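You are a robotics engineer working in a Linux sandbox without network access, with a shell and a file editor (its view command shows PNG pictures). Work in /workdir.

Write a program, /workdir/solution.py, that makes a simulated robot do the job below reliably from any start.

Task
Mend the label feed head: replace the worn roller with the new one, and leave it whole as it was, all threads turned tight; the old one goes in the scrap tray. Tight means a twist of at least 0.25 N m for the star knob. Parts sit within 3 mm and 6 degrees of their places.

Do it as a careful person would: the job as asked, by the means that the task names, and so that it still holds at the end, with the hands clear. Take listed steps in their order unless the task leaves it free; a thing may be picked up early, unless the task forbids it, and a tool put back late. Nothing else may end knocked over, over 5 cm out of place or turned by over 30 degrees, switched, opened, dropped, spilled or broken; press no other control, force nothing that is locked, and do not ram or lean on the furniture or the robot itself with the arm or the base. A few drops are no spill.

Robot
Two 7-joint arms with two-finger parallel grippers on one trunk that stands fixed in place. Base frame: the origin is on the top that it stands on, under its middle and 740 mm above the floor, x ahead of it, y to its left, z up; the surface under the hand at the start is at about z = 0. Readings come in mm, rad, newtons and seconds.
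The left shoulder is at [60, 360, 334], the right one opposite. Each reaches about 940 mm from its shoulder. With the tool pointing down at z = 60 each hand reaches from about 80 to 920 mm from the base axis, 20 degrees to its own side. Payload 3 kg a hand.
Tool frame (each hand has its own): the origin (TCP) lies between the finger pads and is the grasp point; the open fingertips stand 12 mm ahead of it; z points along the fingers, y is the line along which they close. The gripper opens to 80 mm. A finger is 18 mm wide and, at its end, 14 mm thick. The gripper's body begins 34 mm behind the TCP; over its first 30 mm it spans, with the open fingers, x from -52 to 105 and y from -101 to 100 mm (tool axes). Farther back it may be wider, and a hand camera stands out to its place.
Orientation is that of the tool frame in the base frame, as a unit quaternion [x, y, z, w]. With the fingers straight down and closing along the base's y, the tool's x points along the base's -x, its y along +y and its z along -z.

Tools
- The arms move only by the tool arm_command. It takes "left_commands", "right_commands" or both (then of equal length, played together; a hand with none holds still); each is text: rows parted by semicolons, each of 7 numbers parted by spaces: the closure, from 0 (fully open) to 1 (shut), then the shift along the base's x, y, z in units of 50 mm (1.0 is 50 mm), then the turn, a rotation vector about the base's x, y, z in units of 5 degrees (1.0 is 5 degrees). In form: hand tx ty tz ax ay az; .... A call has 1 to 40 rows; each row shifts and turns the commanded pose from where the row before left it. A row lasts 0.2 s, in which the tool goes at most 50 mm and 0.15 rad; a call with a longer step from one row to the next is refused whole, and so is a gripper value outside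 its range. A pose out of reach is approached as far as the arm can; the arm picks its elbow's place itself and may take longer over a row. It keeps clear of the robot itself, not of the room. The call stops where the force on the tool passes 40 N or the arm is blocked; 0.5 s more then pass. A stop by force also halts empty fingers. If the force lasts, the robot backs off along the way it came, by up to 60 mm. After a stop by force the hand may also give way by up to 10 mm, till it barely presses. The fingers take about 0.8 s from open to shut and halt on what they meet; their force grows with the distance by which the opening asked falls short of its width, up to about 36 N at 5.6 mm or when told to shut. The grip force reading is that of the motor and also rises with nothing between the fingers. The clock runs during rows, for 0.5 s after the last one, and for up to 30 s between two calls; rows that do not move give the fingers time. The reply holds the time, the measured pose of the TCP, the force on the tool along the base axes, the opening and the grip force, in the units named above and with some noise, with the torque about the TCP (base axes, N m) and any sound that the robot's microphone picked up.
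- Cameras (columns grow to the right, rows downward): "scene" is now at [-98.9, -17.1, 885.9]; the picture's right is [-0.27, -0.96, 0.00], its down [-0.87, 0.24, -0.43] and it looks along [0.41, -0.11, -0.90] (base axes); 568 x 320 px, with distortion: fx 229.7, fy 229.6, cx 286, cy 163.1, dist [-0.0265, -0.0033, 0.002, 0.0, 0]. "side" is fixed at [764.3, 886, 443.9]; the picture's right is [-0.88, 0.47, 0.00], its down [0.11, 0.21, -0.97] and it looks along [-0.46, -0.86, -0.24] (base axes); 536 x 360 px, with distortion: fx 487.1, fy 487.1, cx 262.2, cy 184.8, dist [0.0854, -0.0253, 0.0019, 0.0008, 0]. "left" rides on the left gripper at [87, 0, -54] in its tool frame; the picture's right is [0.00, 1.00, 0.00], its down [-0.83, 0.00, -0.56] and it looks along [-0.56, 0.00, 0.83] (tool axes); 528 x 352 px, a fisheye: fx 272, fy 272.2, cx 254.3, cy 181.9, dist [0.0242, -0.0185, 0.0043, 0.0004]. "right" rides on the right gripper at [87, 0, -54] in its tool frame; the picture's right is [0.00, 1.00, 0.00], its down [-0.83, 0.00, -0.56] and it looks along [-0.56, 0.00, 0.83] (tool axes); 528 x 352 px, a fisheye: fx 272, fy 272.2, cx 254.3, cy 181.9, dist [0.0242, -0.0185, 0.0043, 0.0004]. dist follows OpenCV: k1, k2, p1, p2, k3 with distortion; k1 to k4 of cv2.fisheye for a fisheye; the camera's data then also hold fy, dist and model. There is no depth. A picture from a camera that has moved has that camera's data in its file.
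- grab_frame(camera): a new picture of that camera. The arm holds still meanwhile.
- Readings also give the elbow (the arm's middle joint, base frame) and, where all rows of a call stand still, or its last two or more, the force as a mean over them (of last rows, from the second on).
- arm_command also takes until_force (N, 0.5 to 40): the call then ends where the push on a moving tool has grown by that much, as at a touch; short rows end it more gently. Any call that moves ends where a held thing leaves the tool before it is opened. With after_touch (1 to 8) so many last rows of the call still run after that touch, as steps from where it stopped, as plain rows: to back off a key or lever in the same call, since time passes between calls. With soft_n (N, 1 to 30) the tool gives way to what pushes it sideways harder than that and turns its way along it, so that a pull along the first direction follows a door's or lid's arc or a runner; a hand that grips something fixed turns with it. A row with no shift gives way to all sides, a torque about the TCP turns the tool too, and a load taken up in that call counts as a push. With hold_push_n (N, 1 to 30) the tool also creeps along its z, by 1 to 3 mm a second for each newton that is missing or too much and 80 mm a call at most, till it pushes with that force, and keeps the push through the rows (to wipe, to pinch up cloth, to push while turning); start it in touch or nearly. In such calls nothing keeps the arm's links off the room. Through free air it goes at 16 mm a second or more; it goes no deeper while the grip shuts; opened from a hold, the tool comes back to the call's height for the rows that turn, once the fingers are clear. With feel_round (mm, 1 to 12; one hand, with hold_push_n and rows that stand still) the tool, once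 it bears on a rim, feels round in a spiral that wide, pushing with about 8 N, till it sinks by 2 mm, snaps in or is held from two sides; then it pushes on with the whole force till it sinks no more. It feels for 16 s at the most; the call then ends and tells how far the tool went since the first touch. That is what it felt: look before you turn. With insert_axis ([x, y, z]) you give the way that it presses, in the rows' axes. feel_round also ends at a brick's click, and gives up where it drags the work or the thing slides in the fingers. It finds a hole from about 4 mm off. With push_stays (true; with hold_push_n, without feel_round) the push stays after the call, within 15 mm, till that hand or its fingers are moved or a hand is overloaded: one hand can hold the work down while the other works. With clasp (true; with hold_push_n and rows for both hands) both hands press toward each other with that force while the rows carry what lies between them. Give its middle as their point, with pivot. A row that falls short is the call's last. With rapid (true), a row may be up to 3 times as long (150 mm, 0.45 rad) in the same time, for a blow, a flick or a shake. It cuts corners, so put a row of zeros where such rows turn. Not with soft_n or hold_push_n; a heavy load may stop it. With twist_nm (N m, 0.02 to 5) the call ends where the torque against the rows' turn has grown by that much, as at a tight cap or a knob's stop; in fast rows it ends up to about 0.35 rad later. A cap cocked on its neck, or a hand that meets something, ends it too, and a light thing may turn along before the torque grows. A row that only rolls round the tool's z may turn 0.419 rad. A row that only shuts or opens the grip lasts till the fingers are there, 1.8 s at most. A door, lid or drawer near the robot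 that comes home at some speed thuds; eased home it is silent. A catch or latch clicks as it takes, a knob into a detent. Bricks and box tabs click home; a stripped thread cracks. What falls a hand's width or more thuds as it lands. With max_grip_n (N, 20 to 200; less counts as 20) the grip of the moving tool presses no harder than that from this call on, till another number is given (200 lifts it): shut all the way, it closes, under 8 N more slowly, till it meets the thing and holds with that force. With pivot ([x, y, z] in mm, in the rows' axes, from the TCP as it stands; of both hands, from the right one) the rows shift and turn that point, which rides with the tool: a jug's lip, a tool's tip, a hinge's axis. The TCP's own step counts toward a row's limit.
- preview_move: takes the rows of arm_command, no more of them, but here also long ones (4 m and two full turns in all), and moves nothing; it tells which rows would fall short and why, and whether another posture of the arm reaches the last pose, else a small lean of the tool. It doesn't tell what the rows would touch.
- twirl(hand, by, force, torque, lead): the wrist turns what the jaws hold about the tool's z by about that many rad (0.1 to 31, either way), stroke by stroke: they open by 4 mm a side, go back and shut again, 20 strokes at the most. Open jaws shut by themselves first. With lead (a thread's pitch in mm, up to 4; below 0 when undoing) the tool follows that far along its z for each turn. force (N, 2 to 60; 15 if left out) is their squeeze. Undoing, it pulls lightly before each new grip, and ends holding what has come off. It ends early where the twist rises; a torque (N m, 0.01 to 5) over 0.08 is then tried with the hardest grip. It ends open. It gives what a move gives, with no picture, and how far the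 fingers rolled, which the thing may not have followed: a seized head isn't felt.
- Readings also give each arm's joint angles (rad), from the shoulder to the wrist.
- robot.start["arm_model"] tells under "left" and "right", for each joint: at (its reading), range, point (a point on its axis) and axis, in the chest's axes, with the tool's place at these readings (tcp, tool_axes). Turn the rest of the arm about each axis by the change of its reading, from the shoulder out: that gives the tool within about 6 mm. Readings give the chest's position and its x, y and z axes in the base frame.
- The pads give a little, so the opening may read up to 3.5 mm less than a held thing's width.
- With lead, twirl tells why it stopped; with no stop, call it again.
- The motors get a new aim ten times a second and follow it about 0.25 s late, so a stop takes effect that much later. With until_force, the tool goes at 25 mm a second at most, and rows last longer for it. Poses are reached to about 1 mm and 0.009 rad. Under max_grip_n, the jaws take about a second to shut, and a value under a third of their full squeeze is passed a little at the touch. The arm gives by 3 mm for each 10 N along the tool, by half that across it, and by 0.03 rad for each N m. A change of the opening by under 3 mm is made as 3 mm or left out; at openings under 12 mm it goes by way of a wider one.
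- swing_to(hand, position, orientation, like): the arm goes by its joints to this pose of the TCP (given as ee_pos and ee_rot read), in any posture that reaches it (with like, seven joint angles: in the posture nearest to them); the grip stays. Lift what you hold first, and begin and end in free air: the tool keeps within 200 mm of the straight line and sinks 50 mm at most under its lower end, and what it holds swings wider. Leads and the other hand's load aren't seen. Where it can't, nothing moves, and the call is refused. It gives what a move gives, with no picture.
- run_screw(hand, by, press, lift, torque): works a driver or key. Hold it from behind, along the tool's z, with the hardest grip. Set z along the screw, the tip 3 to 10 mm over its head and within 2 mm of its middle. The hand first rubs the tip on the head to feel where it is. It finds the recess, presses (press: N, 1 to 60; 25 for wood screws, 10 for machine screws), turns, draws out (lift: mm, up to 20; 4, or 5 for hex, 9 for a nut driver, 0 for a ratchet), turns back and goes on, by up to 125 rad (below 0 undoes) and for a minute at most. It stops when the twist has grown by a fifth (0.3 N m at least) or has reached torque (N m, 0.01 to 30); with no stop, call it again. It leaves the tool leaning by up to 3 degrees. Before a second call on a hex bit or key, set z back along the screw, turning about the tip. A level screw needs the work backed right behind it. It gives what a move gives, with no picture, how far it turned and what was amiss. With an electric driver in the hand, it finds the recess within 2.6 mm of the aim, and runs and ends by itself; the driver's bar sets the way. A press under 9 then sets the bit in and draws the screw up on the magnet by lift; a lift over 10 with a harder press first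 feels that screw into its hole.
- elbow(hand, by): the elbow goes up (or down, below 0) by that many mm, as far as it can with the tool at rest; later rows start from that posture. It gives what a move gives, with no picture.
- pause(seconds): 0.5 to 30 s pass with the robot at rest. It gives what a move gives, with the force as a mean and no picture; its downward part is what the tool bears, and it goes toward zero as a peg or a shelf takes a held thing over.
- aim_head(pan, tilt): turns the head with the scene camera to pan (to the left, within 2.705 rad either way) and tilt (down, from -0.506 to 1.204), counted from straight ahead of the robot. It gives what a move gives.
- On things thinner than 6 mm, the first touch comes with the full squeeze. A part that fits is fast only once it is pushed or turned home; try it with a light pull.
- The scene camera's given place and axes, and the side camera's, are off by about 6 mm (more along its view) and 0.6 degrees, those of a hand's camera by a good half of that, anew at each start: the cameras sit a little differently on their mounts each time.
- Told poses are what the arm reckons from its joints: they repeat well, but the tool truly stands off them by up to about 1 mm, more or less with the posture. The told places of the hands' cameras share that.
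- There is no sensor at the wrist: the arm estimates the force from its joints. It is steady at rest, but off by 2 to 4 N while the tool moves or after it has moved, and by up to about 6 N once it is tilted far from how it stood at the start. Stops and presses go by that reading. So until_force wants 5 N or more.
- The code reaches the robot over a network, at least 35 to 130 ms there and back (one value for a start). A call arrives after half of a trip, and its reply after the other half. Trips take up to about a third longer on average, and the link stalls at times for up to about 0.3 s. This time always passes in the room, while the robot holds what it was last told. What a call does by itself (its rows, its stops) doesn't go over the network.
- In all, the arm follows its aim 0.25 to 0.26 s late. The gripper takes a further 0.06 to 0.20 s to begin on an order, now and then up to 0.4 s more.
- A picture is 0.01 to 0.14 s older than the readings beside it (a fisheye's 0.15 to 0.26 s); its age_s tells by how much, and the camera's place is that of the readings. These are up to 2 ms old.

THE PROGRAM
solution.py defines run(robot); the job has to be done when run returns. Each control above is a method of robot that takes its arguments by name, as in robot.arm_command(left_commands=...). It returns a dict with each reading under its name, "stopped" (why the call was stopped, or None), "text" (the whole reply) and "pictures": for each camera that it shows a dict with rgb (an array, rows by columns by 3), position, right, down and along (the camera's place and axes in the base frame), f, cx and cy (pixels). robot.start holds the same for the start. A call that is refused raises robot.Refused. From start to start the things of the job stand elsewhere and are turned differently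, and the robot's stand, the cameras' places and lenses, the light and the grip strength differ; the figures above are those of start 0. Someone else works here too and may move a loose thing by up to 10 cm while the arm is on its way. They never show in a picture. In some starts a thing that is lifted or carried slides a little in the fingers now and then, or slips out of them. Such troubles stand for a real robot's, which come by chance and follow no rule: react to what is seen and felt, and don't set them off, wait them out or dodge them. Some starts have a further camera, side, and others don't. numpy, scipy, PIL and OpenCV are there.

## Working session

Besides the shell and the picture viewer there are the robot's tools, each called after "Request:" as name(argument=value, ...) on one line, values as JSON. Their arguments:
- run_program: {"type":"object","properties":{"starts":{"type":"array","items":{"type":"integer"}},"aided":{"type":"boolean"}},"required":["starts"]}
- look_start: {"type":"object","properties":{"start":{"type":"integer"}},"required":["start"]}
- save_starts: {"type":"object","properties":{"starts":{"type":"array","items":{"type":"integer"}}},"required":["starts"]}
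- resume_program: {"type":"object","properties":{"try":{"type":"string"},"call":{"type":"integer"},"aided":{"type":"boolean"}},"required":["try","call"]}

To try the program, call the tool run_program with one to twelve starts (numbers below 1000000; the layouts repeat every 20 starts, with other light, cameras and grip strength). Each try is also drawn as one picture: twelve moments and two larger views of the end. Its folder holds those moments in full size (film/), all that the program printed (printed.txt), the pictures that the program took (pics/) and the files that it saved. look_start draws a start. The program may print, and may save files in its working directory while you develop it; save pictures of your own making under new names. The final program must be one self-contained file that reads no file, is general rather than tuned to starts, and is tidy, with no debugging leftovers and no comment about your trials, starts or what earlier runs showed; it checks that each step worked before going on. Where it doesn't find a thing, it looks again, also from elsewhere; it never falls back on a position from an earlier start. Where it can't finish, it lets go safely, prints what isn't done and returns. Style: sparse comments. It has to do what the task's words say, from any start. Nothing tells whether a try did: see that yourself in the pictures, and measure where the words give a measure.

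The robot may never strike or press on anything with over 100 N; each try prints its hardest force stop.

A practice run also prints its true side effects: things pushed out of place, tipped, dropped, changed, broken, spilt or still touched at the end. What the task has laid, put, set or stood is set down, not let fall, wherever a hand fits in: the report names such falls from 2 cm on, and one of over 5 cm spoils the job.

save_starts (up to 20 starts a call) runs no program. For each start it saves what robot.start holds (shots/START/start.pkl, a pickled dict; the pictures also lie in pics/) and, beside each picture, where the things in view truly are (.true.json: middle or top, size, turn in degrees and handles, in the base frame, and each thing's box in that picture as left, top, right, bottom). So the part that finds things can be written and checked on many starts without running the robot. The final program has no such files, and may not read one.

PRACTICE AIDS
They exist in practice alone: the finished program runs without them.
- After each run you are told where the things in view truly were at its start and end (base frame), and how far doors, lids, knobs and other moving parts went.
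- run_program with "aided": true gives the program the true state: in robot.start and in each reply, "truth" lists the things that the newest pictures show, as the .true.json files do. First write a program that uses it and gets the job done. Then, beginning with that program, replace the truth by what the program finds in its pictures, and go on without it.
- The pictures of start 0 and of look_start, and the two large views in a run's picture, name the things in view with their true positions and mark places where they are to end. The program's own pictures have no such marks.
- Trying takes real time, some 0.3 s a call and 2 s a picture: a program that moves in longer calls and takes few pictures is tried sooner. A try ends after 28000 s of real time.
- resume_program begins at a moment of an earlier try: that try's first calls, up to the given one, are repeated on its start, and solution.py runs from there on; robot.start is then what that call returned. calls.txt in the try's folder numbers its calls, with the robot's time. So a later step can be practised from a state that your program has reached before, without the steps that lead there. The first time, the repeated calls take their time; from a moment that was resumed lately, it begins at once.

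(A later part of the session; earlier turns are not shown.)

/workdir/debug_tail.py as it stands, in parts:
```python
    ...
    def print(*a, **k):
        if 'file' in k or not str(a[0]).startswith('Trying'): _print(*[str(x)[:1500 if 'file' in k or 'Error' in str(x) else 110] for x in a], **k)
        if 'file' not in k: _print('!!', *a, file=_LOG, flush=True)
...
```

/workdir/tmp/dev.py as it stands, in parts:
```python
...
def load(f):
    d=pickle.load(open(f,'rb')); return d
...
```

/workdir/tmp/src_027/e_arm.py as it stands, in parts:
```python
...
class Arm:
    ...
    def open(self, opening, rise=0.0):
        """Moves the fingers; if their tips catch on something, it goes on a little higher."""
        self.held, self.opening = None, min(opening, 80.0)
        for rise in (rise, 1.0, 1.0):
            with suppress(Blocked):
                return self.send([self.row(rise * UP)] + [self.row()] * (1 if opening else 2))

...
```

Request:
run_program(starts=[240,241,243,244,245,247,248,249,252,255,256,258], aided=true)

```text
start 240: the program ran to its end; ended at 1104 s after 642 calls; force stops 0; side effects: none; picture: runs/027_start240/film.png
truly, at the start (base frame, mm): drive roller middle [255.0, -80.0, 63.0], turned -90.0 degrees; new roller middle [256.0, 91.0, 28.0], turned 152.0 degrees; blue bridge middle [255.0, -100.0, 102.0], turned -90.0 degrees; star knob middle [255.0, -22.0, 117.0], turned -90.0 degrees; star knob middle [255.0, -178.0, 117.0], turned -90.0 degrees; worn roller middle [255.0, -117.0, 57.0], turned -90.0 degrees; scrap tray top [300.0, -370.0, 4.0], turned -90.0 degrees; scrap tray middle [300.0, -370.0, 19.0], turned -90.0 degrees; leaflet middle [558.0, -56.0, 133.0], turned -99.0 degrees
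truly, at the end (base frame, mm): drive roller middle [255.0, -80.0, 63.0], turned -90.0 degrees; new roller middle [255.0, -116.0, 57.0], turned 143.0 degrees; blue bridge middle [255.0, -100.0, 102.0], turned -90.0 degrees; star knob middle [255.0, -22.0, 117.0], turned 108.0 degrees; star knob middle [255.0, -178.0, 117.0], turned 114.0 degrees; worn roller middle [275.0, -330.0, 32.0], turned -101.0 degrees; scrap tray top [300.0, -370.0, 4.0], turned -90.0 degrees
The feed head is mended.
robot time 1104.1 real 1818 pictures 72

start 241: the program ran to its end; ended at 1183 s after 660 calls; force stops 0; side effects: none; picture: runs/027_start241/film.png
truly, at the start (base frame, mm): drive roller middle [255.0, -180.0, 63.0], turned -90.0 degrees; new roller middle [218.0, -14.0, 28.0], turned 167.0 degrees; blue bridge middle [255.0, -200.0, 102.0], turned -90.0 degrees; star knob middle [255.0, -122.0, 117.0], turned -90.0 degrees; star knob middle [255.0, -278.0, 117.0], turned -90.0 degrees; worn roller middle [255.0, -217.0, 57.0], turned -90.0 degrees; scrap tray top [300.0, -470.0, 4.0], turned -90.0 degrees; leaflet middle [568.0, -270.0, 133.0], turned -101.0 degrees; scrap tray middle [300.0, -470.0, 19.0], turned -90.0 degrees; parts rest middle [370.0, 70.0, 8.0], turned -90.0 degrees; narrow label roll middle [620.0, -770.0, 25.0], turned -90.0 degrees
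truly, at the end (base frame, mm): drive roller middle [255.0, -179.0, 63.0], turned -90.0 degrees; new roller middle [255.0, -216.0, 57.0], turned 114.0 degrees; brass collar middle [255.0, -216.0, 91.0], turned -99.0 degrees; blue bridge middle [255.0, -200.0, 102.0], turned -90.0 degrees; star knob middle [255.0, -122.0, 117.0], turned 118.0 degrees; star knob middle [255.0, -278.0, 117.0], turned 110.0 degrees; worn roller middle [319.0, -490.0, 32.0], turned 98.0 degrees; scrap tray top [300.0, -470.0, 4.0], turned -90.0 degrees
The feed head is mended.
robot time 1182.5 real 1869 pictures 76

start 243: the program ran to its end; ended at 1205 s after 617 calls; force stops 0; side effects: none; picture: runs/027_start243/film.png
truly, at the start (base frame, mm): drive roller middle [255.0, -130.0, 63.0], turned -90.0 degrees; new roller middle [217.0, 48.0, 28.0], turned -165.0 degrees; blue bridge middle [255.0, -150.0, 102.0], turned -90.0 degrees; star knob middle [255.0, -72.0, 117.0], turned -90.0 degrees; star knob middle [255.0, -228.0, 117.0], turned -90.0 degrees; worn roller middle [255.0, -167.0, 57.0], turned -90.0 degrees; scrap tray top [300.0, -420.0, 4.0], turned -90.0 degrees; leaflet middle [582.0, -150.0, 133.0], turned -98.0 degrees; scrap tray middle [300.0, -420.0, 19.0], turned -90.0 degrees; parts rest middle [370.0, 120.0, 8.0], turned -90.0 degrees
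truly, at the end (base frame, mm): drive roller middle [255.0, -130.0, 63.0], turned -90.0 degrees; new roller middle [255.0, -166.0, 57.0], turned -166.0 degrees; brass collar middle [255.0, -166.0, 91.0], turned -87.0 degrees; blue bridge middle [255.0, -150.0, 102.0], turned -90.0 degrees; star knob middle [255.0, -72.0, 117.0], turned -127.0 degrees; star knob middle [255.0, -228.0, 117.0], turned -10.0 degrees; worn roller middle [321.0, -439.0, 32.0], turned -36.0 degrees; scrap tray top [300.0, -420.0, 4.0], turned -90.0 degrees
The feed head is mended.
robot time 1204.6 real 1877 pictures 87

start 244: the program ran to its end; ended at 1212 s after 651 calls; force stops 0; side effects: none; picture: runs/027_start244/film.png
truly, at the start (base frame, mm): drive roller middle [255.0, 120.0, 63.0], turned -90.0 degrees; new roller middle [156.0, 190.0, 28.0], turned 155.0 degrees; blue bridge middle [255.0, 100.0, 102.0], turned -90.0 degrees; star knob middle [255.0, 178.0, 117.0], turned -90.0 degrees; star knob middle [255.0, 22.0, 117.0], turned -90.0 degrees; worn roller middle [255.0, 83.0, 57.0], turned -90.0 degrees; scrap tray top [300.0, -170.0, 4.0], turned -90.0 degrees; leaflet middle [574.0, 61.0, 133.0], turned -79.0 degrees; parts rest middle [370.0, 370.0, 8.0], turned -90.0 degrees; scrap tray middle [300.0, -170.0, 19.0], turned -90.0 degrees
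truly, at the end (base frame, mm): drive roller middle [255.0, 120.0, 63.0], turned -90.0 degrees; new roller middle [255.0, 83.0, 57.0], turned 145.0 degrees; blue bridge middle [255.0, 100.0, 102.0], turned -90.0 degrees; star knob middle [255.0, 178.0, 117.0], turned 57.0 degrees; star knob middle [255.0, 22.0, 117.0], turned 115.0 degrees; worn roller middle [295.0, -142.0, 32.0], turned -135.0 degrees; scrap tray top [300.0, -170.0, 4.0], turned -90.0 degrees
The feed head is mended.
robot time 1212.0 real 1863 pictures 96

start 245: the program ran to its end; ended at 1129 s after 576 calls; force stops 0; side effects: none; picture: runs/027_start245/film.png
truly, at the start (base frame, mm): drive roller middle [305.0, -180.0, 63.0], turned -90.0 degrees; new roller middle [177.0, 28.0, 28.0], turned -85.0 degrees; brass collar middle [305.0, -217.0, 91.0], turned -90.0 degrees; blue bridge middle [305.0, -200.0, 102.0], turned -90.0 degrees; star knob middle [305.0, -122.0, 117.0], turned -90.0 degrees; star knob middle [305.0, -278.0, 117.0], turned -90.0 degrees; worn roller middle [305.0, -217.0, 57.0], turned -90.0 degrees; scrap tray top [350.0, -470.0, 4.0], turned -90.0 degrees; leaflet middle [641.0, -165.0, 133.0], turned -91.0 degrees; scrap tray middle [350.0, -470.0, 19.0], turned -90.0 degrees; parts rest middle [420.0, 70.0, 8.0], turned -90.0 degrees
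truly, at the end (base frame, mm): drive roller middle [305.0, -180.0, 63.0], turned -90.0 degrees; new roller middle [305.0, -216.0, 57.0], turned -65.0 degrees; brass collar middle [305.0, -216.0, 91.0], turned -86.0 degrees; blue bridge middle [305.0, -200.0, 102.0], turned -90.0 degrees; star knob middle [305.0, -122.0, 117.0], turned 117.0 degrees; star knob middle [305.0, -278.0, 117.0], turned 51.0 degrees; worn roller middle [346.0, -492.0, 32.0], turned -58.0 degrees; scrap tray top [350.0, -470.0, 4.0], turned -90.0 degrees
The feed head is mended.
robot time 1128.7 real 1629 pictures 84

start 247: the program ran to its end; ended at 991 s after 536 calls; force stops 0; side effects: none; picture: runs/027_start247/film.png
truly, at the start (base frame, mm): drive roller middle [305.0, 70.0, 63.0], turned -90.0 degrees; new roller middle [213.0, 274.0, 28.0], turned 16.0 degrees; blue bridge middle [305.0, 50.0, 102.0], turned -90.0 degrees; star knob middle [305.0, 128.0, 117.0], turned -90.0 degrees; star knob middle [305.0, -28.0, 117.0], turned -90.0 degrees; worn roller middle [305.0, 33.0, 57.0], turned -90.0 degrees; scrap tray top [350.0, -220.0, 4.0], turned -90.0 degrees; leaflet middle [552.0, -77.0, 133.0], turned -92.0 degrees; parts rest middle [420.0, 320.0, 8.0], turned -90.0 degrees; scrap tray middle [350.0, -220.0, 19.0], turned -90.0 degrees
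truly, at the end (base frame, mm): drive roller middle [305.0, 70.0, 63.0], turned -90.0 degrees; new roller middle [305.0, 33.0, 57.0], turned -61.0 degrees; blue bridge middle [305.0, 50.0, 102.0], turned -90.0 degrees; star knob middle [305.0, 128.0, 117.0], turned -67.0 degrees; star knob middle [305.0, -28.0, 117.0], turned 114.0 degrees; worn roller middle [350.0, -193.0, 32.0], turned 150.0 degrees; scrap tray top [350.0, -220.0, 4.0], turned -90.0 degrees
The feed head is mended.
robot time 990.9 real 1620 pictures 62

start 248: the program ran to its end; ended at 715 s after 378 calls; force stops 0; side effects: worn roller was dropped, not set down; picture: runs/027_start248/film.png
truly, at the start (base frame, mm): drive roller middle [255.0, 120.0, 63.0], turned -90.0 degrees; new roller middle [112.0, 153.0, 28.0], turned 16.0 degrees; brass collar middle [255.0, 83.0, 91.0], turned -90.0 degrees; blue bridge middle [255.0, 100.0, 102.0], turned -90.0 degrees; star knob middle [255.0, 178.0, 117.0], turned -90.0 degrees; star knob middle [255.0, 22.0, 117.0], turned -90.0 degrees; worn roller middle [255.0, 83.0, 57.0], turned -90.0 degrees; scrap tray top [300.0, -170.0, 4.0], turned -90.0 degrees; leaflet middle [551.0, 101.0, 133.0], turned -97.0 degrees; parts rest middle [370.0, 370.0, 8.0], turned -90.0 degrees; narrow label roll middle [620.0, -470.0, 25.0], turned -90.0 degrees
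truly, at the end (base frame, mm): drive roller middle [255.0, 120.0, 63.0], turned -90.0 degrees; new roller middle [112.0, 153.0, 28.0], turned 16.0 degrees; brass collar middle [401.0, -321.0, 6.0], turned -74.0 degrees; blue bridge middle [561.0, -280.0, 4.0], turned -150.0 degrees; star knob middle [481.0, -221.0, 12.0], turned 150.0 degrees; star knob middle [411.0, -396.0, 12.0], turned 136.0 degrees; worn roller middle [308.0, -196.0, 24.0], turned -82.0 degrees; scrap tray top [300.0, -170.0, 4.0], turned -90.0 degrees
Stopped, as it went wrong too often. Not done: put the worn roller in the scrap tray; put on the new roller; p
robot time 714.6 real 1126 pictures 52

start 249: the program ran to its end; ended at 989 s after 508 calls; force stops 0; side effects: none; picture: runs/027_start249/film.png
truly, at the start (base frame, mm): drive roller middle [255.0, 120.0, 63.0], turned -90.0 degrees; new roller middle [405.0, 200.0, 28.0], turned 91.0 degrees; blue bridge middle [255.0, 100.0, 102.0], turned -90.0 degrees; star knob middle [255.0, 178.0, 117.0], turned -90.0 degrees; star knob middle [255.0, 22.0, 117.0], turned -90.0 degrees; worn roller middle [255.0, 83.0, 57.0], turned -90.0 degrees; scrap tray top [300.0, -170.0, 4.0], turned -90.0 degrees; leaflet middle [561.0, 98.0, 133.0], turned -93.0 degrees; parts rest middle [370.0, 370.0, 8.0], turned -90.0 degrees; scrap tray middle [300.0, -170.0, 19.0], turned -90.0 degrees
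truly, at the end (base frame, mm): drive roller middle [255.0, 120.0, 63.0], turned -90.0 degrees; new roller middle [255.0, 84.0, 57.0], turned -88.0 degrees; blue bridge middle [255.0, 100.0, 102.0], turned -90.0 degrees; star knob middle [255.0, 178.0, 117.0], turned 56.0 degrees; star knob middle [255.0, 22.0, 117.0], turned 108.0 degrees; worn roller middle [324.0, -168.0, 32.0], turned -144.0 degrees; scrap tray top [301.0, -169.0, 4.0], turned -91.0 degrees
The feed head is mended.
robot time 988.6 real 1554 pictures 67

start 252: the program ran to its end; ended at 895 s after 460 calls; force stops 0; side effects: none; picture: runs/027_start252/film.png
truly, at the start (base frame, mm): drive roller middle [305.0, 70.0, 63.0], turned -90.0 degrees; new roller middle [157.0, 209.0, 28.0], turned 47.0 degrees; blue bridge middle [305.0, 50.0, 102.0], turned -90.0 degrees; star knob middle [305.0, 128.0, 117.0], turned -90.0 degrees; star knob middle [305.0, -28.0, 117.0], turned -90.0 degrees; worn roller middle [305.0, 33.0, 57.0], turned -90.0 degrees; scrap tray top [350.0, -220.0, 4.0], turned -90.0 degrees; leaflet middle [631.0, -18.0, 133.0], turned -91.0 degrees; parts rest middle [420.0, 320.0, 8.0], turned -90.0 degrees
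truly, at the end (base frame, mm): drive roller middle [305.0, 70.0, 63.0], turned -90.0 degrees; new roller middle [305.0, 33.0, 57.0], turned 56.0 degrees; blue bridge middle [305.0, 50.0, 102.0], turned -90.0 degrees; star knob middle [305.0, 128.0, 117.0], turned 116.0 degrees; star knob middle [305.0, -28.0, 117.0], turned 118.0 degrees; worn roller middle [348.0, -225.0, 32.0], turned -150.0 degrees; scrap tray top [350.0, -220.0, 4.0], turned -90.0 degrees
The feed head is mended.
robot time 894.7 real 1456 pictures 55

start 255: the program ran to its end; ended at 1344 s after 702 calls; force stops 2, the hardest at 40 N; side effects: none; picture: runs/027_start255/film.png
truly, at the start (base frame, mm): drive roller middle [305.0, -230.0, 63.0], turned -90.0 degrees; new roller middle [238.0, 76.0, 28.0], turned 16.0 degrees; brass collar middle [305.0, -267.0, 91.0], turned -90.0 degrees; blue bridge middle [305.0, -250.0, 102.0], turned -90.0 degrees; star knob middle [305.0, -172.0, 117.0], turned -90.0 degrees; star knob middle [305.0, -328.0, 117.0], turned -90.0 degrees; worn roller middle [305.0, -267.0, 57.0], turned -90.0 degrees; scrap tray top [350.0, -520.0, 4.0], turned -90.0 degrees; scrap tray middle [350.0, -520.0, 19.0], turned -90.0 degrees; leaflet middle [670.0, -201.0, 133.0], turned -91.0 degrees; parts rest middle [420.0, 20.0, 8.0], turned -90.0 degrees
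truly, at the end (base frame, mm): drive roller middle [305.0, -230.0, 63.0], turned -90.0 degrees; new roller middle [305.0, -266.0, 57.0], turned 5.0 degrees; brass collar middle [305.0, -267.0, 91.0], turned 49.0 degrees; blue bridge middle [305.0, -250.0, 102.0], turned -90.0 degrees; star knob middle [305.0, -172.0, 117.0], turned 112.0 degrees; star knob middle [305.0, -328.0, 117.0], turned 111.0 degrees; worn roller middle [346.0, -544.0, 32.0], turned 111.0 degrees; scrap tray top [350.0, -520.0, 4.0], turned -90.0 degrees
The feed head is mended.
robot time 1344.2 real 1983 pictures 105

start 256: the program ran to its end; ended at 1154 s after 586 calls; force stops 0; side effects: none; picture: runs/027_start256/film.png
truly, at the start (base frame, mm): drive roller middle [305.0, -130.0, 63.0], turned -90.0 degrees; new roller middle [173.0, 24.0, 28.0], turned -84.0 degrees; brass collar middle [305.0, -167.0, 91.0], turned -90.0 degrees; blue bridge middle [305.0, -150.0, 102.0], turned -90.0 degrees; star knob middle [305.0, -72.0, 117.0], turned -90.0 degrees; star knob middle [305.0, -228.0, 117.0], turned -90.0 degrees; worn roller middle [305.0, -167.0, 57.0], turned -90.0 degrees; scrap tray top [350.0, -420.0, 4.0], turned -90.0 degrees; leaflet middle [620.0, -81.0, 133.0], turned -80.0 degrees; scrap tray middle [350.0, -420.0, 19.0], turned -90.0 degrees; parts rest middle [420.0, 120.0, 8.0], turned -90.0 degrees
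truly, at the end (base frame, mm): drive roller middle [305.0, -130.0, 63.0], turned -90.0 degrees; new roller middle [305.0, -167.0, 57.0], turned -28.0 degrees; blue bridge middle [305.0, -150.0, 102.0], turned -90.0 degrees; star knob middle [305.0, -72.0, 117.0], turned 178.0 degrees; star knob middle [305.0, -228.0, 117.0], turned 50.0 degrees; worn roller middle [348.0, -439.0, 32.0], turned 108.0 degrees; scrap tray top [350.0, -420.0, 4.0], turned -90.0 degrees
The feed head is mended.
robot time 1153.7 real 1764 pictures 81

start 258: the program ran to its end; ended at 1908 s after 1575 calls; force stops 0; side effects: none; picture: runs/027_start258/film.png
truly, at the start (base frame, mm): drive roller middle [255.0, 120.0, 63.0], turned -90.0 degrees; new roller middle [56.0, 233.0, 28.0], turned -44.0 degrees; brass collar middle [255.0, 83.0, 91.0], turned -90.0 degrees; blue bridge middle [255.0, 100.0, 102.0], turned -90.0 degrees; star knob middle [255.0, 178.0, 117.0], turned -90.0 degrees; star knob middle [255.0, 22.0, 117.0], turned -90.0 degrees; worn roller middle [255.0, 83.0, 57.0], turned -90.0 degrees; scrap tray top [300.0, -170.0, 4.0], turned -90.0 degrees; parts rest middle [370.0, 370.0, 8.0], turned -90.0 degrees; leaflet middle [593.0, 89.0, 133.0], turned -89.0 degrees; scrap tray middle [300.0, -170.0, 19.0], turned -90.0 degrees
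truly, at the end (base frame, mm): drive roller middle [255.0, 120.0, 63.0], turned -90.0 degrees; new roller middle [255.0, 83.0, 57.0], turned -84.0 degrees; brass collar middle [255.0, 83.0, 91.0], turned -92.0 degrees; blue bridge middle [255.0, 100.0, 102.0], turned -90.0 degrees; star knob middle [469.0, -225.0, 16.0], turned -1.0 degrees; star knob middle [400.0, 139.0, 12.0], turned -30.0 degrees; worn roller middle [324.0, -166.0, 32.0], turned -86.0 degrees; scrap tray top [300.0, -170.0, 4.0], turned -90.0 degrees; leaflet middle [594.0, 89.0, 133.0], turned -89.0 degrees; scrap tray middle [300.0, -170.0, 19.0], turned -90.0 degrees; parts rest middle [370.0, 370.0, 8.0], turned -90.0 degrees
Stopped, as it went wrong too often. Not done: tighten the first star knob; tighten the second star knob; chec
The arms could not be withdrawn.
robot time 1907.8 real 3527 pictures 132
```

```bash
cd /workdir; grep -v '^      t=' runs/027_start248/log.txt | cut -c1-200 | sed -n '/> scrap/,$p' | head -60
```

```text
  > scrap  t=529.8
  > pull_off worn roller t=529.8
    travel right  v038 -> [255.4  83.4 133. ] yaw [129.9  -0.   -0. ] twist 19
    measure_hold  v039 None hold [ 0.7  0.  -0.2] y140.2 l0.0 at [255.1  84.1 118.4] y-90.2 l0.2 | true [255.0, 84.0, 147.0] y-90.0 l0 err [ 0.1  0.  -0.6] q [0.93]
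!! dropping worn roller [337.4 -96.9 129.7] y-126.5 l0.0
!! Trying again: the worn roller slipped out of the fingers.
  > scrap  t=560.0
  > search worn roller t=560.0
    travel right  v039 -> [337.3 -96.9 260. ] yaw [-1.5  0.   0. ] twist -90
    travel right  v040 -> [ 307.8 -189.9  158. ] yaw [189.5   0.    0. ] twist 110
    travel right  v041 -> [ 307.8 -189.9  158. ] yaw [79.5  0.   0. ] twist 0
    travel right  v042 -> [ 307.8 -189.9  158. ] yaw [-30.5   0.    0. ] twist -110
    locate worn roller v043 near [ 302.3 -191.4    3.8] -> None | true [308.0, -196.0, 24.0] y-82.0 l90 err [-5.7  4.6  7.8] q (0.25, 0.42, 10)
    travel right  v043 -> [337.3 -96.9 260. ] yaw [178.5   0.    0. ] twist 90
    travel right  v044 -> [282.9 -34.4 158. ] yaw [210.6   0.    0. ] twist 110
    travel right  v045 -> [282.9 -34.4 158. ] yaw [100.6   0.    0. ] twist 0
    travel right  v046 -> [282.9 -34.4 158. ] yaw [-9.4  0.   0. ] twist -110
    travel right  v047 -> [ 307.1 -188.5  154.2] yaw [189.8   0.    0. ] twist 110
    travel right  v048 -> [ 307.1 -188.5  154.2] yaw [79.8  0.   0. ] twist 0
    travel right  v049 -> [ 307.1 -188.5  154.2] yaw [-30.2   0.    0. ] twist -110
    locate worn roller v050 near [ 308.1 -196.6    0.9] -> [ 335.8 -191.7   23.9] y20.3 l89.8 | true [308.0, -196.0, 24.0] y-82.0 l90 err [0.  0.3 0. ] q (0.28, 0.83, 10)
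  > pick right worn roller t=622.1
!! Trying again: the right hand can not get at the worn roller.
  > withdraw  t=629.6
    travel right  v050 -> [ 464.1 -212.9  420. ] yaw [65.  0.  0.] twist 0
  > scrap  t=644.4
  > pick left worn roller t=644.4
    travel left  v050 -> [ 308.  -195.7  109.1] yaw [-190.9    0.     0. ] twist -80
    travel left  v051 -> [ 308.  -195.7  109.1] yaw [-30.9   0.    0. ] twist 80
    calibrate q=0.90 [ 335.8 -191.6   24. ] y20.3 l89.8 mount [-2.1  0.6  2.1] q [0.9]
!! Trying again: the left hand can not get at the worn roller.
  > withdraw  t=667.3
    travel left  v052 -> [464.1 212.9 420. ] yaw [-65.   0.   0.] twist 0
  > scrap  t=682.5
  > pick left worn roller t=682.5
!! Trying again: the left hand can not get at the worn roller.
  > withdraw  t=687.3
  > scrap  t=687.3
  > pick left worn roller t=687.3
!! Trying again: the left hand can not get at the worn roller.
  > withdraw  t=692.6
  > scrap  t=692.6
  > pick right worn roller t=692.6
!! Trying again: the right hand can not get at the worn roller.
  > withdraw  t=698.5
  > scrap  t=698.5
  > pick left worn roller t=698.5
!! Trying again: the left hand can not get at the worn roller.
  > withdraw  t=704.0
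  > scrap  t=704.0
  > pick right worn roller t=704.0
!! Trying again: the right hand can not get at the worn roller.
  > withdraw  t=709.1
  > scrap  t=709.1
  > pick left worn roller t=709.1
!! Trying again: the left hand can not get at the worn roller.
!! Stopped, as it went wrong too often. Not done: put the worn roller in the scrap tray; put on the new roller; put on the collar; put on the bridge; tighten the first star knob; tighten the second st
  > withdraw  t=714.6
!! robot time 714.6 real 1126 pictures 52
```

```bash
cd /workdir && grep -v '^      t=' runs/027_start258/log.txt | cut -c1-200 | sed -n '/> screw_on first/,$p' | grep -v 'preview fails' | head -70; grep -c 'preview fails' runs/027_start258/log.txt; grep '^!!' runs/027_start258/log.txt | cut -c1-150
```

```text
  > screw_on first star knob t=1329.5
  > put_on first star knob t=1329.5
  > pick right first star knob t=1329.5
    travel right  v091 -> [ 503.4 -312.3   50.7] yaw [144.5 -26.3 -36.8] twist 93
    sight right first star knob v092 True [ 504.1 -312.6   22.7] y-154.5 l179.8 | true [505.0, -313.0, 12.0] y-155.0 l180 err [-0.8  0.4 -0.6] q [0.96, 0.95, 0.96]
    measure_hold  v093 None hold [  6.4  -0.  -10.1] y67.4 l135.8 at [ 504.3 -312.7   48.7] y-154.5 l179.4 | true [505.0, -313.0, 37.0] y-155.0 l180 err [-0.6  0.3  0.4] q [0.93]
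  > lay_aside right right t=1347.0
    measure_hold  v094 None hold [  6.4  -0.  -10.1] y67.3 l135.8 at [ 504.3 -312.7   48.7] y-154.6 l179.4 | true [505.0, -313.0, 37.0] y-155.0 l180 err [-0.6  0.3  0.4] q [0.95]
    stance right v094 [-1.4 10.9 32.1] y0.0 l102.8
    travel right  v094 -> [ 461.8 -222.3   62.7] yaw [127.6  26.2  20.1] twist 64
  > set_down right first star knob  t=1353.9
    measure_hold  v095 None hold [  7.5   0.1 -10.8] y67.8 l135.3 at [ 465.9 -228.1   62.6] y-149.5 l102.3 | true [460.0, -220.0, 60.0] y-150.0 l102 err [-0.8  0.6  0.2] q [0.84]
  > search first star knob t=1359.9
    travel right  v095 -> [ 460. -220.  260.] yaw [-25.7   0.    0. ] twist -90
    travel right  v096 -> [ 454.4 -223.6  141.3] yaw [174.1   0.    0. ] twist 110
    travel right  v097 -> [ 454.4 -223.6  141.3] yaw [64.1  0.   0. ] twist 0
    travel right  v098 -> [ 454.4 -223.6  141.3] yaw [-45.9   0.    0. ] twist -110
    locate first star knob v099 near [ 453.  -221.3   15.7] -> [ 464.3 -235.1   16.4] y39.3 l89.9 | true [457.0, -227.0, 16.0] y-141.0 l90 err [0.1 0.6 0.4] q (0.69, 0.7, 10)
  > pick right first star knob t=1384.0
    travel right  v099 -> [ 453.3 -221.7   61.4] yaw [129.3 -11.5  -9.4] twist 65
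    sight right first star knob v100 True [ 464.  -234.2   16.6] y39.4 l89.9 | true [457.0, -227.0, 16.0] y-141.0 l90 err [-0.1  1.5  0.7] q [0.78, 0.25, 0.27]
    measure_hold  v101 None hold [ 3.3  0.  -2.2] y-90.0 l75.0 at [ 463.5 -234.4   41.5] y39.0 l89.8 | true [457.0, -227.0, 41.0] y-141.0 l90 err [-0.6  1.3  0.5] q [0.76]
  > lay_aside right right t=1402.8
    measure_hold  v102 None hold [ 3.3  0.  -2.3] y-89.8 l75.4 at [ 463.6 -234.4   41.5] y39.2 l90.2 | true [457.0, -227.0, 41.0] y-141.0 l90 err [-0.6  1.4  0.5] q [0.71]
    stance right v102 [-0.  -7.9 14.8] y-0.0 l44.4
    travel right  v102 -> [ 459.1 -198.5   58.9] yaw [119.8  26.9  15.4] twist 53
  > set_down right first star knob  t=1408.5
    measure_hold  v103 None hold [ 3.3  0.1 -2.2] y-90.0 l74.4 at [ 464.  -206.6   44.6] y29.9 l43.4 | true [460.0, -201.0, 52.0] y-150.0 l44 err [0.1 1.1 0.8] q (0.62, 0.68, 28)
  > search first star knob t=1415.2
    travel right  v103 -> [ 460. -200.  260.] yaw [-23.2   0.    0. ] twist -90
    travel right  v104 -> [ 452.9 -186.7  141.3] yaw [178.8   0.    0. ] twist 110
    travel right  v105 -> [ 452.9 -186.7  141.3] yaw [68.8  0.   0. ] twist 0
    travel right  v106 -> [ 452.9 -186.7  141.3] yaw [-41.2   0.    0. ] twist -110
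    locate first star knob v107 near [ 450.9 -184.3   15.9] -> [ 455.9 -198.8   14.3] y22.8 l69.8 | true [454.0, -190.0, 16.0] y-150.0 l90 err [-1.6  1.2  2.2] q (0.43, 0.43, 10)
  > pick right first star knob t=1439.5
    travel right  v107 -> [ 451.  -185.1   65.3] yaw [109.6  19.    6.8] twist 40
    sight right first star knob v108 False None  q [0.34, 0.22, 0.35]
!! Trying again: the first star knob is not where it was.
  > screw_on first star knob t=1450.1
  > put_on first star knob t=1450.1
  > search first star knob t=1450.1
    travel right  v108 -> [ 452.4 -188.8  260. ] yaw [-21.4   0.    0. ] twist -90
    travel right  v109 -> [ 452.8 -186.9  141.3] yaw [178.8   0.    0. ] twist 110
    travel right  v110 -> [ 452.8 -186.9  141.3] yaw [68.8  0.   0. ] twist 0
    travel right  v111 -> [ 452.8 -186.9  141.3] yaw [-41.2   0.    0. ] twist -110
    locate first star knob v112 near [ 450.9 -184.2   15.8] -> [ 459.8 -199.7   16.8] y29.8 l89.9 | true [454.0, -190.0, 16.0] y-150.0 l90 err [0.2 0.1 0.8] q (0.65, 0.67, 10)
  > pick right first star knob t=1472.8
    travel right  v112 -> [ 452.3 -186.6   61.4] yaw [119.8  26.1  15. ] twist 51
    sight right first star knob v113 True [ 460.  -199.8   16.7] y29.8 l89.9 | true [454.0, -190.0, 16.0] y-150.0 l90 err [0.4 0.  0.7] q [0.88, 0.34, 0.35]
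    measure_hold  v114 None hold [ 0.8  0.1 -9.4] y-90.2 l120.9 at [ 459.5 -199.4   41. ] y29.7 l90.4 | true [454.0, -190.0, 41.0] y-150.0 l90 err [-0.1  0.4 -0.1] q [0.91]
  > lay_aside right right t=1494.3
    measure_hold  v115 None hold [ 0.8  0.1 -9.5] y-90.2 l120.9 at [ 459.5 -199.4   41. ] y29.7 l90.4 | true [454.0, -190.0, 41.0] y-150.0 l90 err [-0.1  0.4 -0.1] q [0.9]
    stance right v115 [ -0.  -11.3  24.5] y0.0 l87.9
    travel right  v115 -> [ 458.9 -217.9   62.7] yaw [120.1  28.6  16.5] twist 55
  > set_down right first star knob  t=1500.8
    measure_hold  v116 None hold [ 0.7  0.1 -9.3] y-90.0 l120.7 at [ 465.5 -230.    54.9] y29.7 l87.8 | true [460.0, -220.0, 55.0] y-150.0 l88 err [-0.1 -0.2  0.4] q [0.99]
  > search first star knob t=1506.5
    travel right  v116 -> [ 460. -220.  260.] yaw [-25.7   0.    0. ] twist -90
    travel right  v117 -> [ 447.  -200.2  141.3] yaw [177.4   0.    0. ] twist 110
    travel right  v118 -> [ 447.  -200.2  141.3] yaw [67.4  0.   0. ] twist 0
    travel right  v119 -> [ 447.  -200.2  141.3] yaw [-42.6   0.    0. ] twist -110
    locate first star knob v120 near [ 449.3 -200.6   -1.5] -> [ 449.4 -200.6   24. ] y-149.5 l179.9 | true [449.0, -201.0, 12.0] y-150.0 l180 err [0.4 0.5 0.7] q (0.9, 0.92, 10)
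  > pick right first star knob t=1530.8
    travel right  v120 -> [ 449.4 -200.5   50.7] yaw [180.   0.   0.] twist 113
    sight right first star knob v121 True [ 447.9 -200.7   22.7] y-149.6 l179.9 | true [449.0, -201.0, 12.0] y-150.0 l180 err [-1.1  0.4 -0.6] q [0.81, 0.79, 0.81]
    measure_hold  v122 None hold [-0.2  0.1 -8.5] y30.5 l179.4 at [ 448.3 -200.6   48.5] y-149.7 l179.5 | true [449.0, -201.0, 37.0] y-150.0 l180 err [-0.7  0.4  0.2] q (0.6, 0.6, 28)
  > lay_aside right right t=1556.5
    measure_hold  v123 None hold [-0.3  0.  -8.5] y30.4 l179.6 at [ 448.4 -200.6   48.5] y-149.8 l179.8 | true [449.0, -201.0, 37.0] y-150.0 l180 err [-0.6  0.4  0.2] q (0.6, 0.61, 28)
    stance right v123 [ 6.5 -6.8 34.4] y0.0 l123.8
    travel right  v123 -> [ 539.7 -259.8   58.1] yaw [163.3 -16.1 -53.6] twist 106
823
!! plan {np.str_('collar'): 1, np.str_('worn roller'): 1, np.str_('first star knob'): 1}
!! dropping first star knob [329.9 152.8 158.9] y-170.6 l0.6
!! Trying again: the first star knob slipped out of the fingers.
!! Trying again: the bridge slipped out of the fingers.
!! Trying again: the bridge slipped out of the fingers.
!! dropping collar [419.8  20.2  84.6] y-179.9 l0.3
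!! Trying again: the collar slipped out of the fingers.
!! dropping worn roller [ 299.9 -166.9  113.8] y-137.2 l0.3
!! Trying again: the worn roller slipped out of the fingers.
!! Trying again: the right hand can not get at the new roller.
!! Trying again: the left hand can not get at the new roller.
!! Trying again: the first star knob is not where it was.
!! Trying again: the right arm finds no clear way.
!! Trying again: the right arm finds no clear way.
!! Trying again: the right arm finds no clear way.
!! Trying again: the right arm finds no clear way.
!! Trying again: the right arm finds no clear way.
!! Trying again: the right arm finds no clear way.
!! Trying again: the right arm finds no clear way.
!! Trying again: the right arm finds no clear way.
!! Stopped, as it went wrong too often. Not done: tighten the first star knob; tighten the second star knob; check the head.
!! Trying again: the right arm finds no clear way.
!! Trying again: the right arm finds no clear way.
!! Trying again: the right arm finds no clear way.
!! Trying again: the right arm finds no clear way.
!! Trying again: the right arm finds no clear way.
!! Trying again: the right arm finds no clear way.
!! Trying again: the right arm finds no clear way.
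!! Trying again: the right arm finds no clear way.
!! Trying again: the right arm finds no clear way.
!! The arms could not be withdrawn.
!! robot time 1907.8 real 3527 pictures 132
```

```bash
cd /workdir && sed -n '/t=1556.5/,$p' runs/027_start258/log.txt | cut -c1-260 | sed -n '2,32p'; sed -n '/t=1556.5/,$p' runs/027_start258/log.txt | grep -v 'preview fails' | cut -c1-200 | sed -n '22,40p'; python - <<'EOF'
import pickle
for n in (123,124,125,132):
    d=pickle.load(open(f'/workdir/runs/027_start258/v{n}.pkl','rb')); r=d['read']; print(n,r['time_s'],r['right_ee_pos'],r['right_joint angles'])
s=pickle.load(open('/workdir/shots/0/start.pkl','rb')); print(s['arm_model']['right']['range'])
EOF
```

```text
    measure_hold  v122 None hold [-0.2  0.1 -8.5] y30.5 l179.4 at [ 448.3 -200.6   48.5] y-149.7 l179.5 | true [449.0, -201.0, 37.0] y-150.0 l180 err [-0.7  0.4  0.2] q (0.6, 0.6, 28)
  > lay_aside right right t=1556.5
    measure_hold  v123 None hold [-0.3  0.  -8.5] y30.4 l179.6 at [ 448.4 -200.6   48.5] y-149.8 l179.8 | true [449.0, -201.0, 37.0] y-150.0 l180 err [-0.6  0.4  0.2] q (0.6, 0.61, 28)
    stance right v123 [ 6.5 -6.8 34.4] y0.0 l123.8
      t=1564.4 arm_c r n=15  p=[540.0, -259.5, 58.1] w=36.0 F=[-3.6, 2.3, 1.4] Mz=-0.28 
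    travel right  v123 -> [ 539.7 -259.8   58.1] yaw [163.3 -16.1 -53.6] twist 106
  > set_down right first star knob  t=1564.4
    measure_hold  v124 None hold [-0.3 -0.  -8.6] y30.5 l179.6 at [ 531.5 -257.1   64.4] y-149.5 l124.0 | true [541.0, -260.0, 59.0] y-149.0 l124 err [-0.5  0.4 -0.9] q [0.77]
      t=1566.0 arm_c r n=4  p=[540.0, -260.6, 34.2] w=36.0 F=[-0.7, 2.1, 0.8] Mz=-0.16 
      t=1567.7 arm_c r n=5 {'until_force': 6} p=[539.9, -260.8, 27.6] w=36.0 F=[-1.7, 2.2, 2.5] Mz=-0.14 
      t=1568.7 arm_c r n=2  p=[540.0, -260.7, 29.0] w=58.0 F=[-2.6, 2.7, 2.3] Mz=-0.34 
      t=1570.3 arm_c r n=5  p=[539.3, -260.0, 70.5] w=58.0 F=[-2.8, 4.4, 0.4] Mz=-0.48 
  > search first star knob t=1570.3
      t=1579.3 arm_c r n=40  p=[540.0, -260.5, 260.0] w=58.0 F=[-1.6, -2.3, -0.5] Mz=0.05 
    travel right  v124 -> [ 540. -260.  260.] yaw [-33.2   0.    0. ] twist -90
      t=1586.7 arm_c r n=32  p=[544.3, -270.2, 141.2] w=58.0 F=[-1.7, 1.4, 1.6] Mz=0.13 
    travel right  v125 -> [ 545.2 -270.4  141.3] yaw [165.5   0.    0. ] twist 110
      t=1591.3 arm_c r n=18  p=[546.1, -270.9, 141.3] w=58.0 F=[-1.4, 1.2, 1.1] Mz=0.1 
    travel right  v126 -> [ 545.2 -270.4  141.3] yaw [55.5  0.   0. ] twist 0
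      t=1595.9 arm_c r n=18  p=[544.3, -270.8, 141.6] w=58.0 F=[0.1, 0.9, 0.8] Mz=-0.03 
    travel right  v127 -> [ 545.2 -270.4  141.3] yaw [-54.5   0.    0. ] twist -110
    locate first star knob v128 near [ 548.1 -272.7   -2.3] -> [ 548.2 -272.5   23.3] y175.7 l179.5 | true [548.0, -273.0, 12.0] y175.0 l180 err [ 0.2  0.5 -0. ] q (0.85, 0.85, 10)
  > pick right first star knob t=1595.9
      t=1600.1 arm_c r n=2  p=[544.3, -270.8, 141.6] w=58.0 F=[0.1, 0.7, 0.9] Mz=0.0 
      t=1601.8 arm_c r n=2  p=[544.3, -270.8, 141.6] w=45.2 F=[0.1, 1.0, 1.0] Mz=-0.01 
      t=1610.8 arm_c r n=40  p=[544.7, -270.9, 50.5] w=45.2 F=[-1.7, 2.2, 0.8] Mz=0.0 
      t=1611.8 arm_c r n=2  p=[544.8, -271.0, 50.4] w=45.2 F=[-1.9, 2.4, 0.3] Mz=-0.04 
    travel right  v128 -> [ 546.1 -272.4   50.8] yaw [175.9  -3.6 -44.5] twist 121
    sight right first star knob v129 True [ 547.6 -272.5   22.8] y175.6 l179.5 | true [548.0, -273.0, 12.0] y175.0 l180 err [-0.5  0.5 -0.5] q [0.97, 0.95, 0.98]
      t=1613.3 arm_c r n=3  p=[545.4, -272.3, 42.9] w=45.2 F=[-1.1, 0.5, 1.4] Mz=0.08 
      t=1615.8 arm_c r n=9 {'until_force': 10} p=[545.8, -271.8, 16.4] w=45.2 F=[-1.6, 2.7, 4.1] Mz=-0.15 
    travel right  v127 -> [ 545.2 -270.4  141.3] yaw [-54.5   0.    0. ] twist -110
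    locate first star knob v128 near [ 548.1 -272.7   -2.3] -> [ 548.2 -272.5   23.3] y175.7 l179.5 | true [548.0, -273.0, 12.0] y175.0 l180 err [ 0.2  0.5 -0. ] q (0.85, 0.85, 10)
  > pick right first star knob t=1595.9
      t=1600.1 arm_c r n=2  p=[544.3, -270.8, 141.6] w=58.0 F=[0.1, 0.7, 0.9] Mz=0.0 
      t=1601.8 arm_c r n=2  p=[544.3, -270.8, 141.6] w=45.2 F=[0.1, 1.0, 1.0] Mz=-0.01 
      t=1610.8 arm_c r n=40  p=[544.7, -270.9, 50.5] w=45.2 F=[-1.7, 2.2, 0.8] Mz=0.0 
      t=1611.8 arm_c r n=2  p=[544.8, -271.0, 50.4] w=45.2 F=[-1.9, 2.4, 0.3] Mz=-0.04 
    travel right  v128 -> [ 546.1 -272.4   50.8] yaw [175.9  -3.6 -44.5] twist 121
    sight right first star knob v129 True [ 547.6 -272.5   22.8] y175.6 l179.5 | true [548.0, -273.0, 12.0] y175.0 l180 err [-0.5  0.5 -0.5] q [0.97, 0.95, 0.98]
      t=1613.3 arm_c r n=3  p=[545.4, -272.3, 42.9] w=45.2 F=[-1.1, 0.5, 1.4] Mz=0.08 
      t=1615.8 arm_c r n=9 {'until_force': 10} p=[545.8, -271.8, 16.4] w=45.2 F=[-1.6, 2.7, 4.1] Mz=-0.15 
      t=1617.0 arm_c r n=3  p=[545.8, -272.7, 16.5] w=45.2 F=[-1.7, 3.9, 4.1] Mz=-0.31 
      t=1618.2 arm_c r n=3  p=[544.7, -272.6, 15.2] w=45.2 F=[-2.1, 4.5, 3.3] Mz=-0.24 
      t=1619.4 arm_c r n=3  p=[546.0, -272.9, 16.4] w=45.2 F=[-2.5, 4.1, 2.4] Mz=-0.27 
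      t=1620.9 arm_c r n=3  p=[546.0, -272.6, 16.4] w=31.3 F=[-2.5, 3.2, 3.5] Mz=-0.17 
      t=1622.5 arm_c r n=5  p=[545.5, -272.5, 41.0] w=31.3 F=[-2.6, 0.2, -2.0] Mz=-0.07 
    measure_hold  v130 None hold [  7.6  -0.1 -10.4] y-0.6 l135.9 at [ 547.2 -272.7   47.8] y175.3 l179.5 | true [548.0, -273.0, 36.0] y176.0 l180 err [-0.7  0.3  0.5] q [0.94]
  > lay_aside right right t=1622.5
    measure_hold  v131 None hold [  7.5  -0.1 -10.3] y-0.6 l136.1 at [ 547.2 -272.7   47.8] y175.3 l179.3 | true [548.0, -273.0, 36.0] y176.0 l180 err [-0.7  0.3  0.5] q [0.94]
123 1556.5 [448.2, -200.5, 37.5] [-0.817, 0.7, 0.998, 2.51, -1.265, 0.609, -1.88]
124 1564.4 [540.0, -259.5, 58.1] [-0.703, 0.644, 0.918, 2.553, -2.482, 1.091, -0.597]
125 1579.3 [540.0, -260.5, 260.0] [-0.428, -0.099, 0.628, 2.365, 0.073, 0.853, 0.733]
132 1630.3 [461.0, -223.7, 61.4] [-0.293, 0.667, 0.239, 2.152, -2.323, -0.569, 0.695]
[[-2.86234, 2.86234], [-1.72788, 1.72788], [-2.86234, 2.86234], [0.10472, 3.03687], [-2.86234, 2.86234], [-0.57596, 3.12414], [-3.64774, 2.07694]]
```

```bash
cd /workdir && sed -n '/t=1622.5/,$p' runs/027_start258/log.txt | cut -c1-250 | sed -n '4,24p'; echo; grep -A14 'withdraw' runs/027_start258/log.txt | tail -30 | cut -c1-250 | awk 'NR%3==0'; grep -v '^      t=' runs/027_start258/log.txt | grep -B3 -A3 "can not get at the new" | cut -c1-220 | head -24
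```

```text
    measure_hold  v131 None hold [  7.5  -0.1 -10.3] y-0.6 l136.1 at [ 547.2 -272.7   47.8] y175.3 l179.3 | true [548.0, -273.0, 36.0] y176.0 l180 err [-0.7  0.3  0.5] q [0.94]
    stance right v131 [-11.   -0.2  30.8] y0.0 l104.1
      t=1630.3 arm_c r n=22  p=[461.0, -223.7, 61.4] w=31.3 F=[-1.6, 1.0, 0.8] Mz=-0.01 
    travel right  v131 -> [ 460.1 -223.9   60.8] yaw [91.7 32.   0.9] twist 28
  > set_down right first star knob  t=1630.3
    measure_hold  v132 None hold [  8.2   0.  -10.8] y-0.3 l135.9 at [ 461.  -229.9   61.3] y90.9 l104.0 | true [461.0, -219.0, 58.0] y92.0 l104 err [-0.2  0.1  0.5] q [0.91]
      t=1631.9 arm_c r n=4  p=[460.4, -224.6, 36.6] w=31.3 F=[0.0, 1.0, 0.3] Mz=0.17 
      t=1633.5 arm_c r n=5 {'until_force': 6} p=[460.6, -224.6, 30.3] w=31.3 F=[-1.0, 0.6, 0.2] Mz=0.01 
      t=1634.6 arm_c r n=2  p=[460.6, -224.5, 31.4] w=53.4 F=[-1.7, 1.5, 0.5] Mz=-0.14 
      t=1636.2 arm_c r n=5  p=[460.1, -224.8, 74.3] w=53.4 F=[-0.1, -1.1, -2.4] Mz=-0.17 
  > search first star knob t=1636.2
    preview fails [ 460. -225.  260.] [ 460. -222.  260.] [ 460. -220.  260.] [ 460. -220.  260.] [-26.   0.   0.] (row 1: joint 5, 6 at its end (1 is at the shoulder); short by 36.0 mm and 0.017 rad; OTHER)
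    preview fails [ 460. -225.   84.] [ 460. -222.  260.] [ 460. -220.  260.] [ 460. -220.  260.] [-26.   0.   0.] (row 2: joint 5, 6 at its end (1 is at the shoulder); short by 35.0 mm and 0.209 rad; OTHER)
    preview fails [ 460. -225.  260.] [ 400. -224.  260.] [ 460. -220.  260.] [ 460. -220.  260.] [-26.   0.   0.] (row 1: joint 5, 6 at its end (1 is at the shoulder); short by 36.0 mm and 0.017 rad; OTHER)
    preview fails [ 460. -225.   84.] [ 400. -224.  260.] [ 460. -220.  260.] [ 460. -220.  260.] [-26.   0.   0.] (row 2: joint 5, 6 at its end (1 is at the shoulder); short by 23.0 mm and 0.122 rad; OTHER)
    preview fails [ 460. -225.  260.] [ 520. -221.  260.] [ 460. -220.  260.] [ 460. -220.  260.] [-26.   0.   0.] (row 1: joint 5, 6 at its end (1 is at the shoulder); short by 36.0 mm and 0.017 rad; OTHER)
    preview fails [ 460. -225.   84.] [ 520. -221.  260.] [ 460. -220.  260.] [ 460. -220.  260.] [-26.   0.   0.] (row 2: joint 5, 6 at its end (1 is at the shoulder); short by 53.0 mm and 0.297 rad; OTHER)
    preview fails [ 460. -225.  260.] [ 600. -219.  260.] [ 460. -220.  260.] [ 460. -220.  260.] [-26.   0.   0.] (row 1: joint 5, 6 at its end (1 is at the shoulder); short by 36.0 mm and 0.017 rad; OTHER)
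    preview fails [ 460. -225.   84.] [ 600. -219.  260.] [ 460. -220.  260.] [ 460. -220.  260.] [-26.   0.   0.] (row 2: joint 5, 6 at its end (1 is at the shoulder); short by 77.0 mm and 0.349 rad; OTHER)
    preview fails [ 460. -225.  200.] [ 460. -222.  200.] [ 460. -220.  200.] [ 460. -220.  200.] [-26.   0.   0.] (row 1: joint 5, 6 at its end (1 is at the shoulder); short by 72.0 mm and 0.0 rad; OTHER)
    preview fails [ 460. -225.   84.] [ 460. -222.  200.] [ 460. -220.  200.] [ 460. -220.  200.] [-26.   0.   0.] (row 2: joint 5, 6 at its end (1 is at the shoulder); short by 9.0 mm and 0.07 rad; OTHER)

    preview fails [398.  16. 244.] [ 373. -115.  420.] [ 464. -213.  420.] [ 464. -213.  420.] [65.  0.  0.] (row 2: joint 5, 6 at its end (1 is at the shoulder); short by 111.0 mm and 0.192 rad; OTHER)
    preview fails [398.  16. 420.] [ 431. -245.  420.] [ 464. -507.  420.] [ 464. -507.  420.] [25.  0.  0.] (row 1: joint 5, 6 at its end (1 is at the shoulder); short by 83.0 mm and 0.017 rad; OTHER)
    preview fails [398.  16. 244.] [ 490. -238.  420.] [ 464. -507.  420.] [ 464. -507.  420.] [25.  0.  0.] (row 2: joint 5, 6 at its end (1 is at the shoulder); short by 108.0 mm and 0.209 rad; OTHER)
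--
    preview fails [404. -33. 244.] [ 434. -123.  420.] [ 464. -213.  420.] [ 464. -213.  420.] [65.  0.  0.] (row 1: joint 5, 6 at its end (1 is at the shoulder); short by 9.0 mm and 0.0 rad; OTHER)
    preview fails [404. -33. 420.] [ 377. -142.  420.] [ 464. -213.  420.] [ 464. -213.  420.] [65.  0.  0.] (row 1: joint 5, 6 at its end (1 is at the shoulder); short by 91.0 mm and 0.0 rad; OTHER)
    preview fails [404. -33. 244.] [567. -79. 420.] [ 464. -213.  420.] [ 464. -213.  420.] [65.  0.  0.] (row 1: joint 5, 6 at its end (1 is at the shoulder); short by 9.0 mm and 0.0 rad; OTHER)
    preview fails [404. -33. 420.] [ 494. -262.  420.] [ 464. -507.  420.] [ 464. -507.  420.] [25.  0.  0.] (row 1: joint 5, 6 at its end (1 is at the shoulder); short by 91.0 mm and 0.0 rad; OTHER)
    preview fails [404. -33. 244.] [ 375. -277.  420.] [ 464. -507.  420.] [ 464. -507.  420.] [25.  0.  0.] (row 1: joint 5, 6 at its end (1 is at the shoulder); short by 9.0 mm and 0.0 rad; OTHER)
!! robot time 1907.8 real 3527 pictures 132
    preview fails [ 324. -164.  205.] [238.  66. 205.] [ 53. 228. 205.] [ 53. 228.  84.] [ 53. 228.  51.] [105.  43.  12.] (row 4: the arm would meet the robot's body; short by 88.0 mm and 0.157 rad; OTHER)
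    preview fails [ 324. -164.  155.] [189.  32. 155.] [ 54. 229. 155.] [ 54. 229.  84.] [ 54. 229.  51.] [120.  39.  22.] (row 3: the arm would meet the robot's body; short by 41.0 mm and 0.087 rad; NCP; it does with th
    preview fails [ 324. -164.  130.] [139.  -2. 130.] [ 53. 228. 130.] [ 53. 228.  84.] [ 53. 228.  48.] [285.  43.  12.] (row 3: joint 1 at its end (1 is at the shoulder); short by 20.0 mm and 0.14 rad; NCP; it does wi
!! Trying again: the right hand can not get at the new roller.
  > withdraw  t=869.6
    travel right  v069 -> [ 464.1 -212.9  420. ] yaw [65.  0.  0.] twist 0
  > put_back new roller t=933.8
--
    calibrate q=0.00 [ 51.9 232.2   0. ] y0.0 l0.0 mount [0. 0. 0.] q [0.0]
    preview fails [144.  82. 113.] [ 97. 156. 113.] [ 50. 230. 113.] [ 50. 230.  84.] [ 50. 230.  49.] [-120.   26.  -15.] (row 2: the arm would meet the robot's body; short by 21.0 mm and 0.175 rad; NCP; it does with th
    preview fails [144.  82. 113.] [ 96. 156. 113.] [ 48. 230. 113.] [ 48. 230.  84.] [ 48. 230.  48.] [-150.   23.  -39.] (row 2: the arm would meet the robot's body; short by 23.0 mm and 0.279 rad; NCP)
!! Trying again: the left hand can not get at the new roller.
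  > withdraw  t=987.5
    travel left  v071 -> [464.1 212.9 420. ] yaw [-65.   0.   0.] twist 0
  > put_back new roller t=1056.9
```

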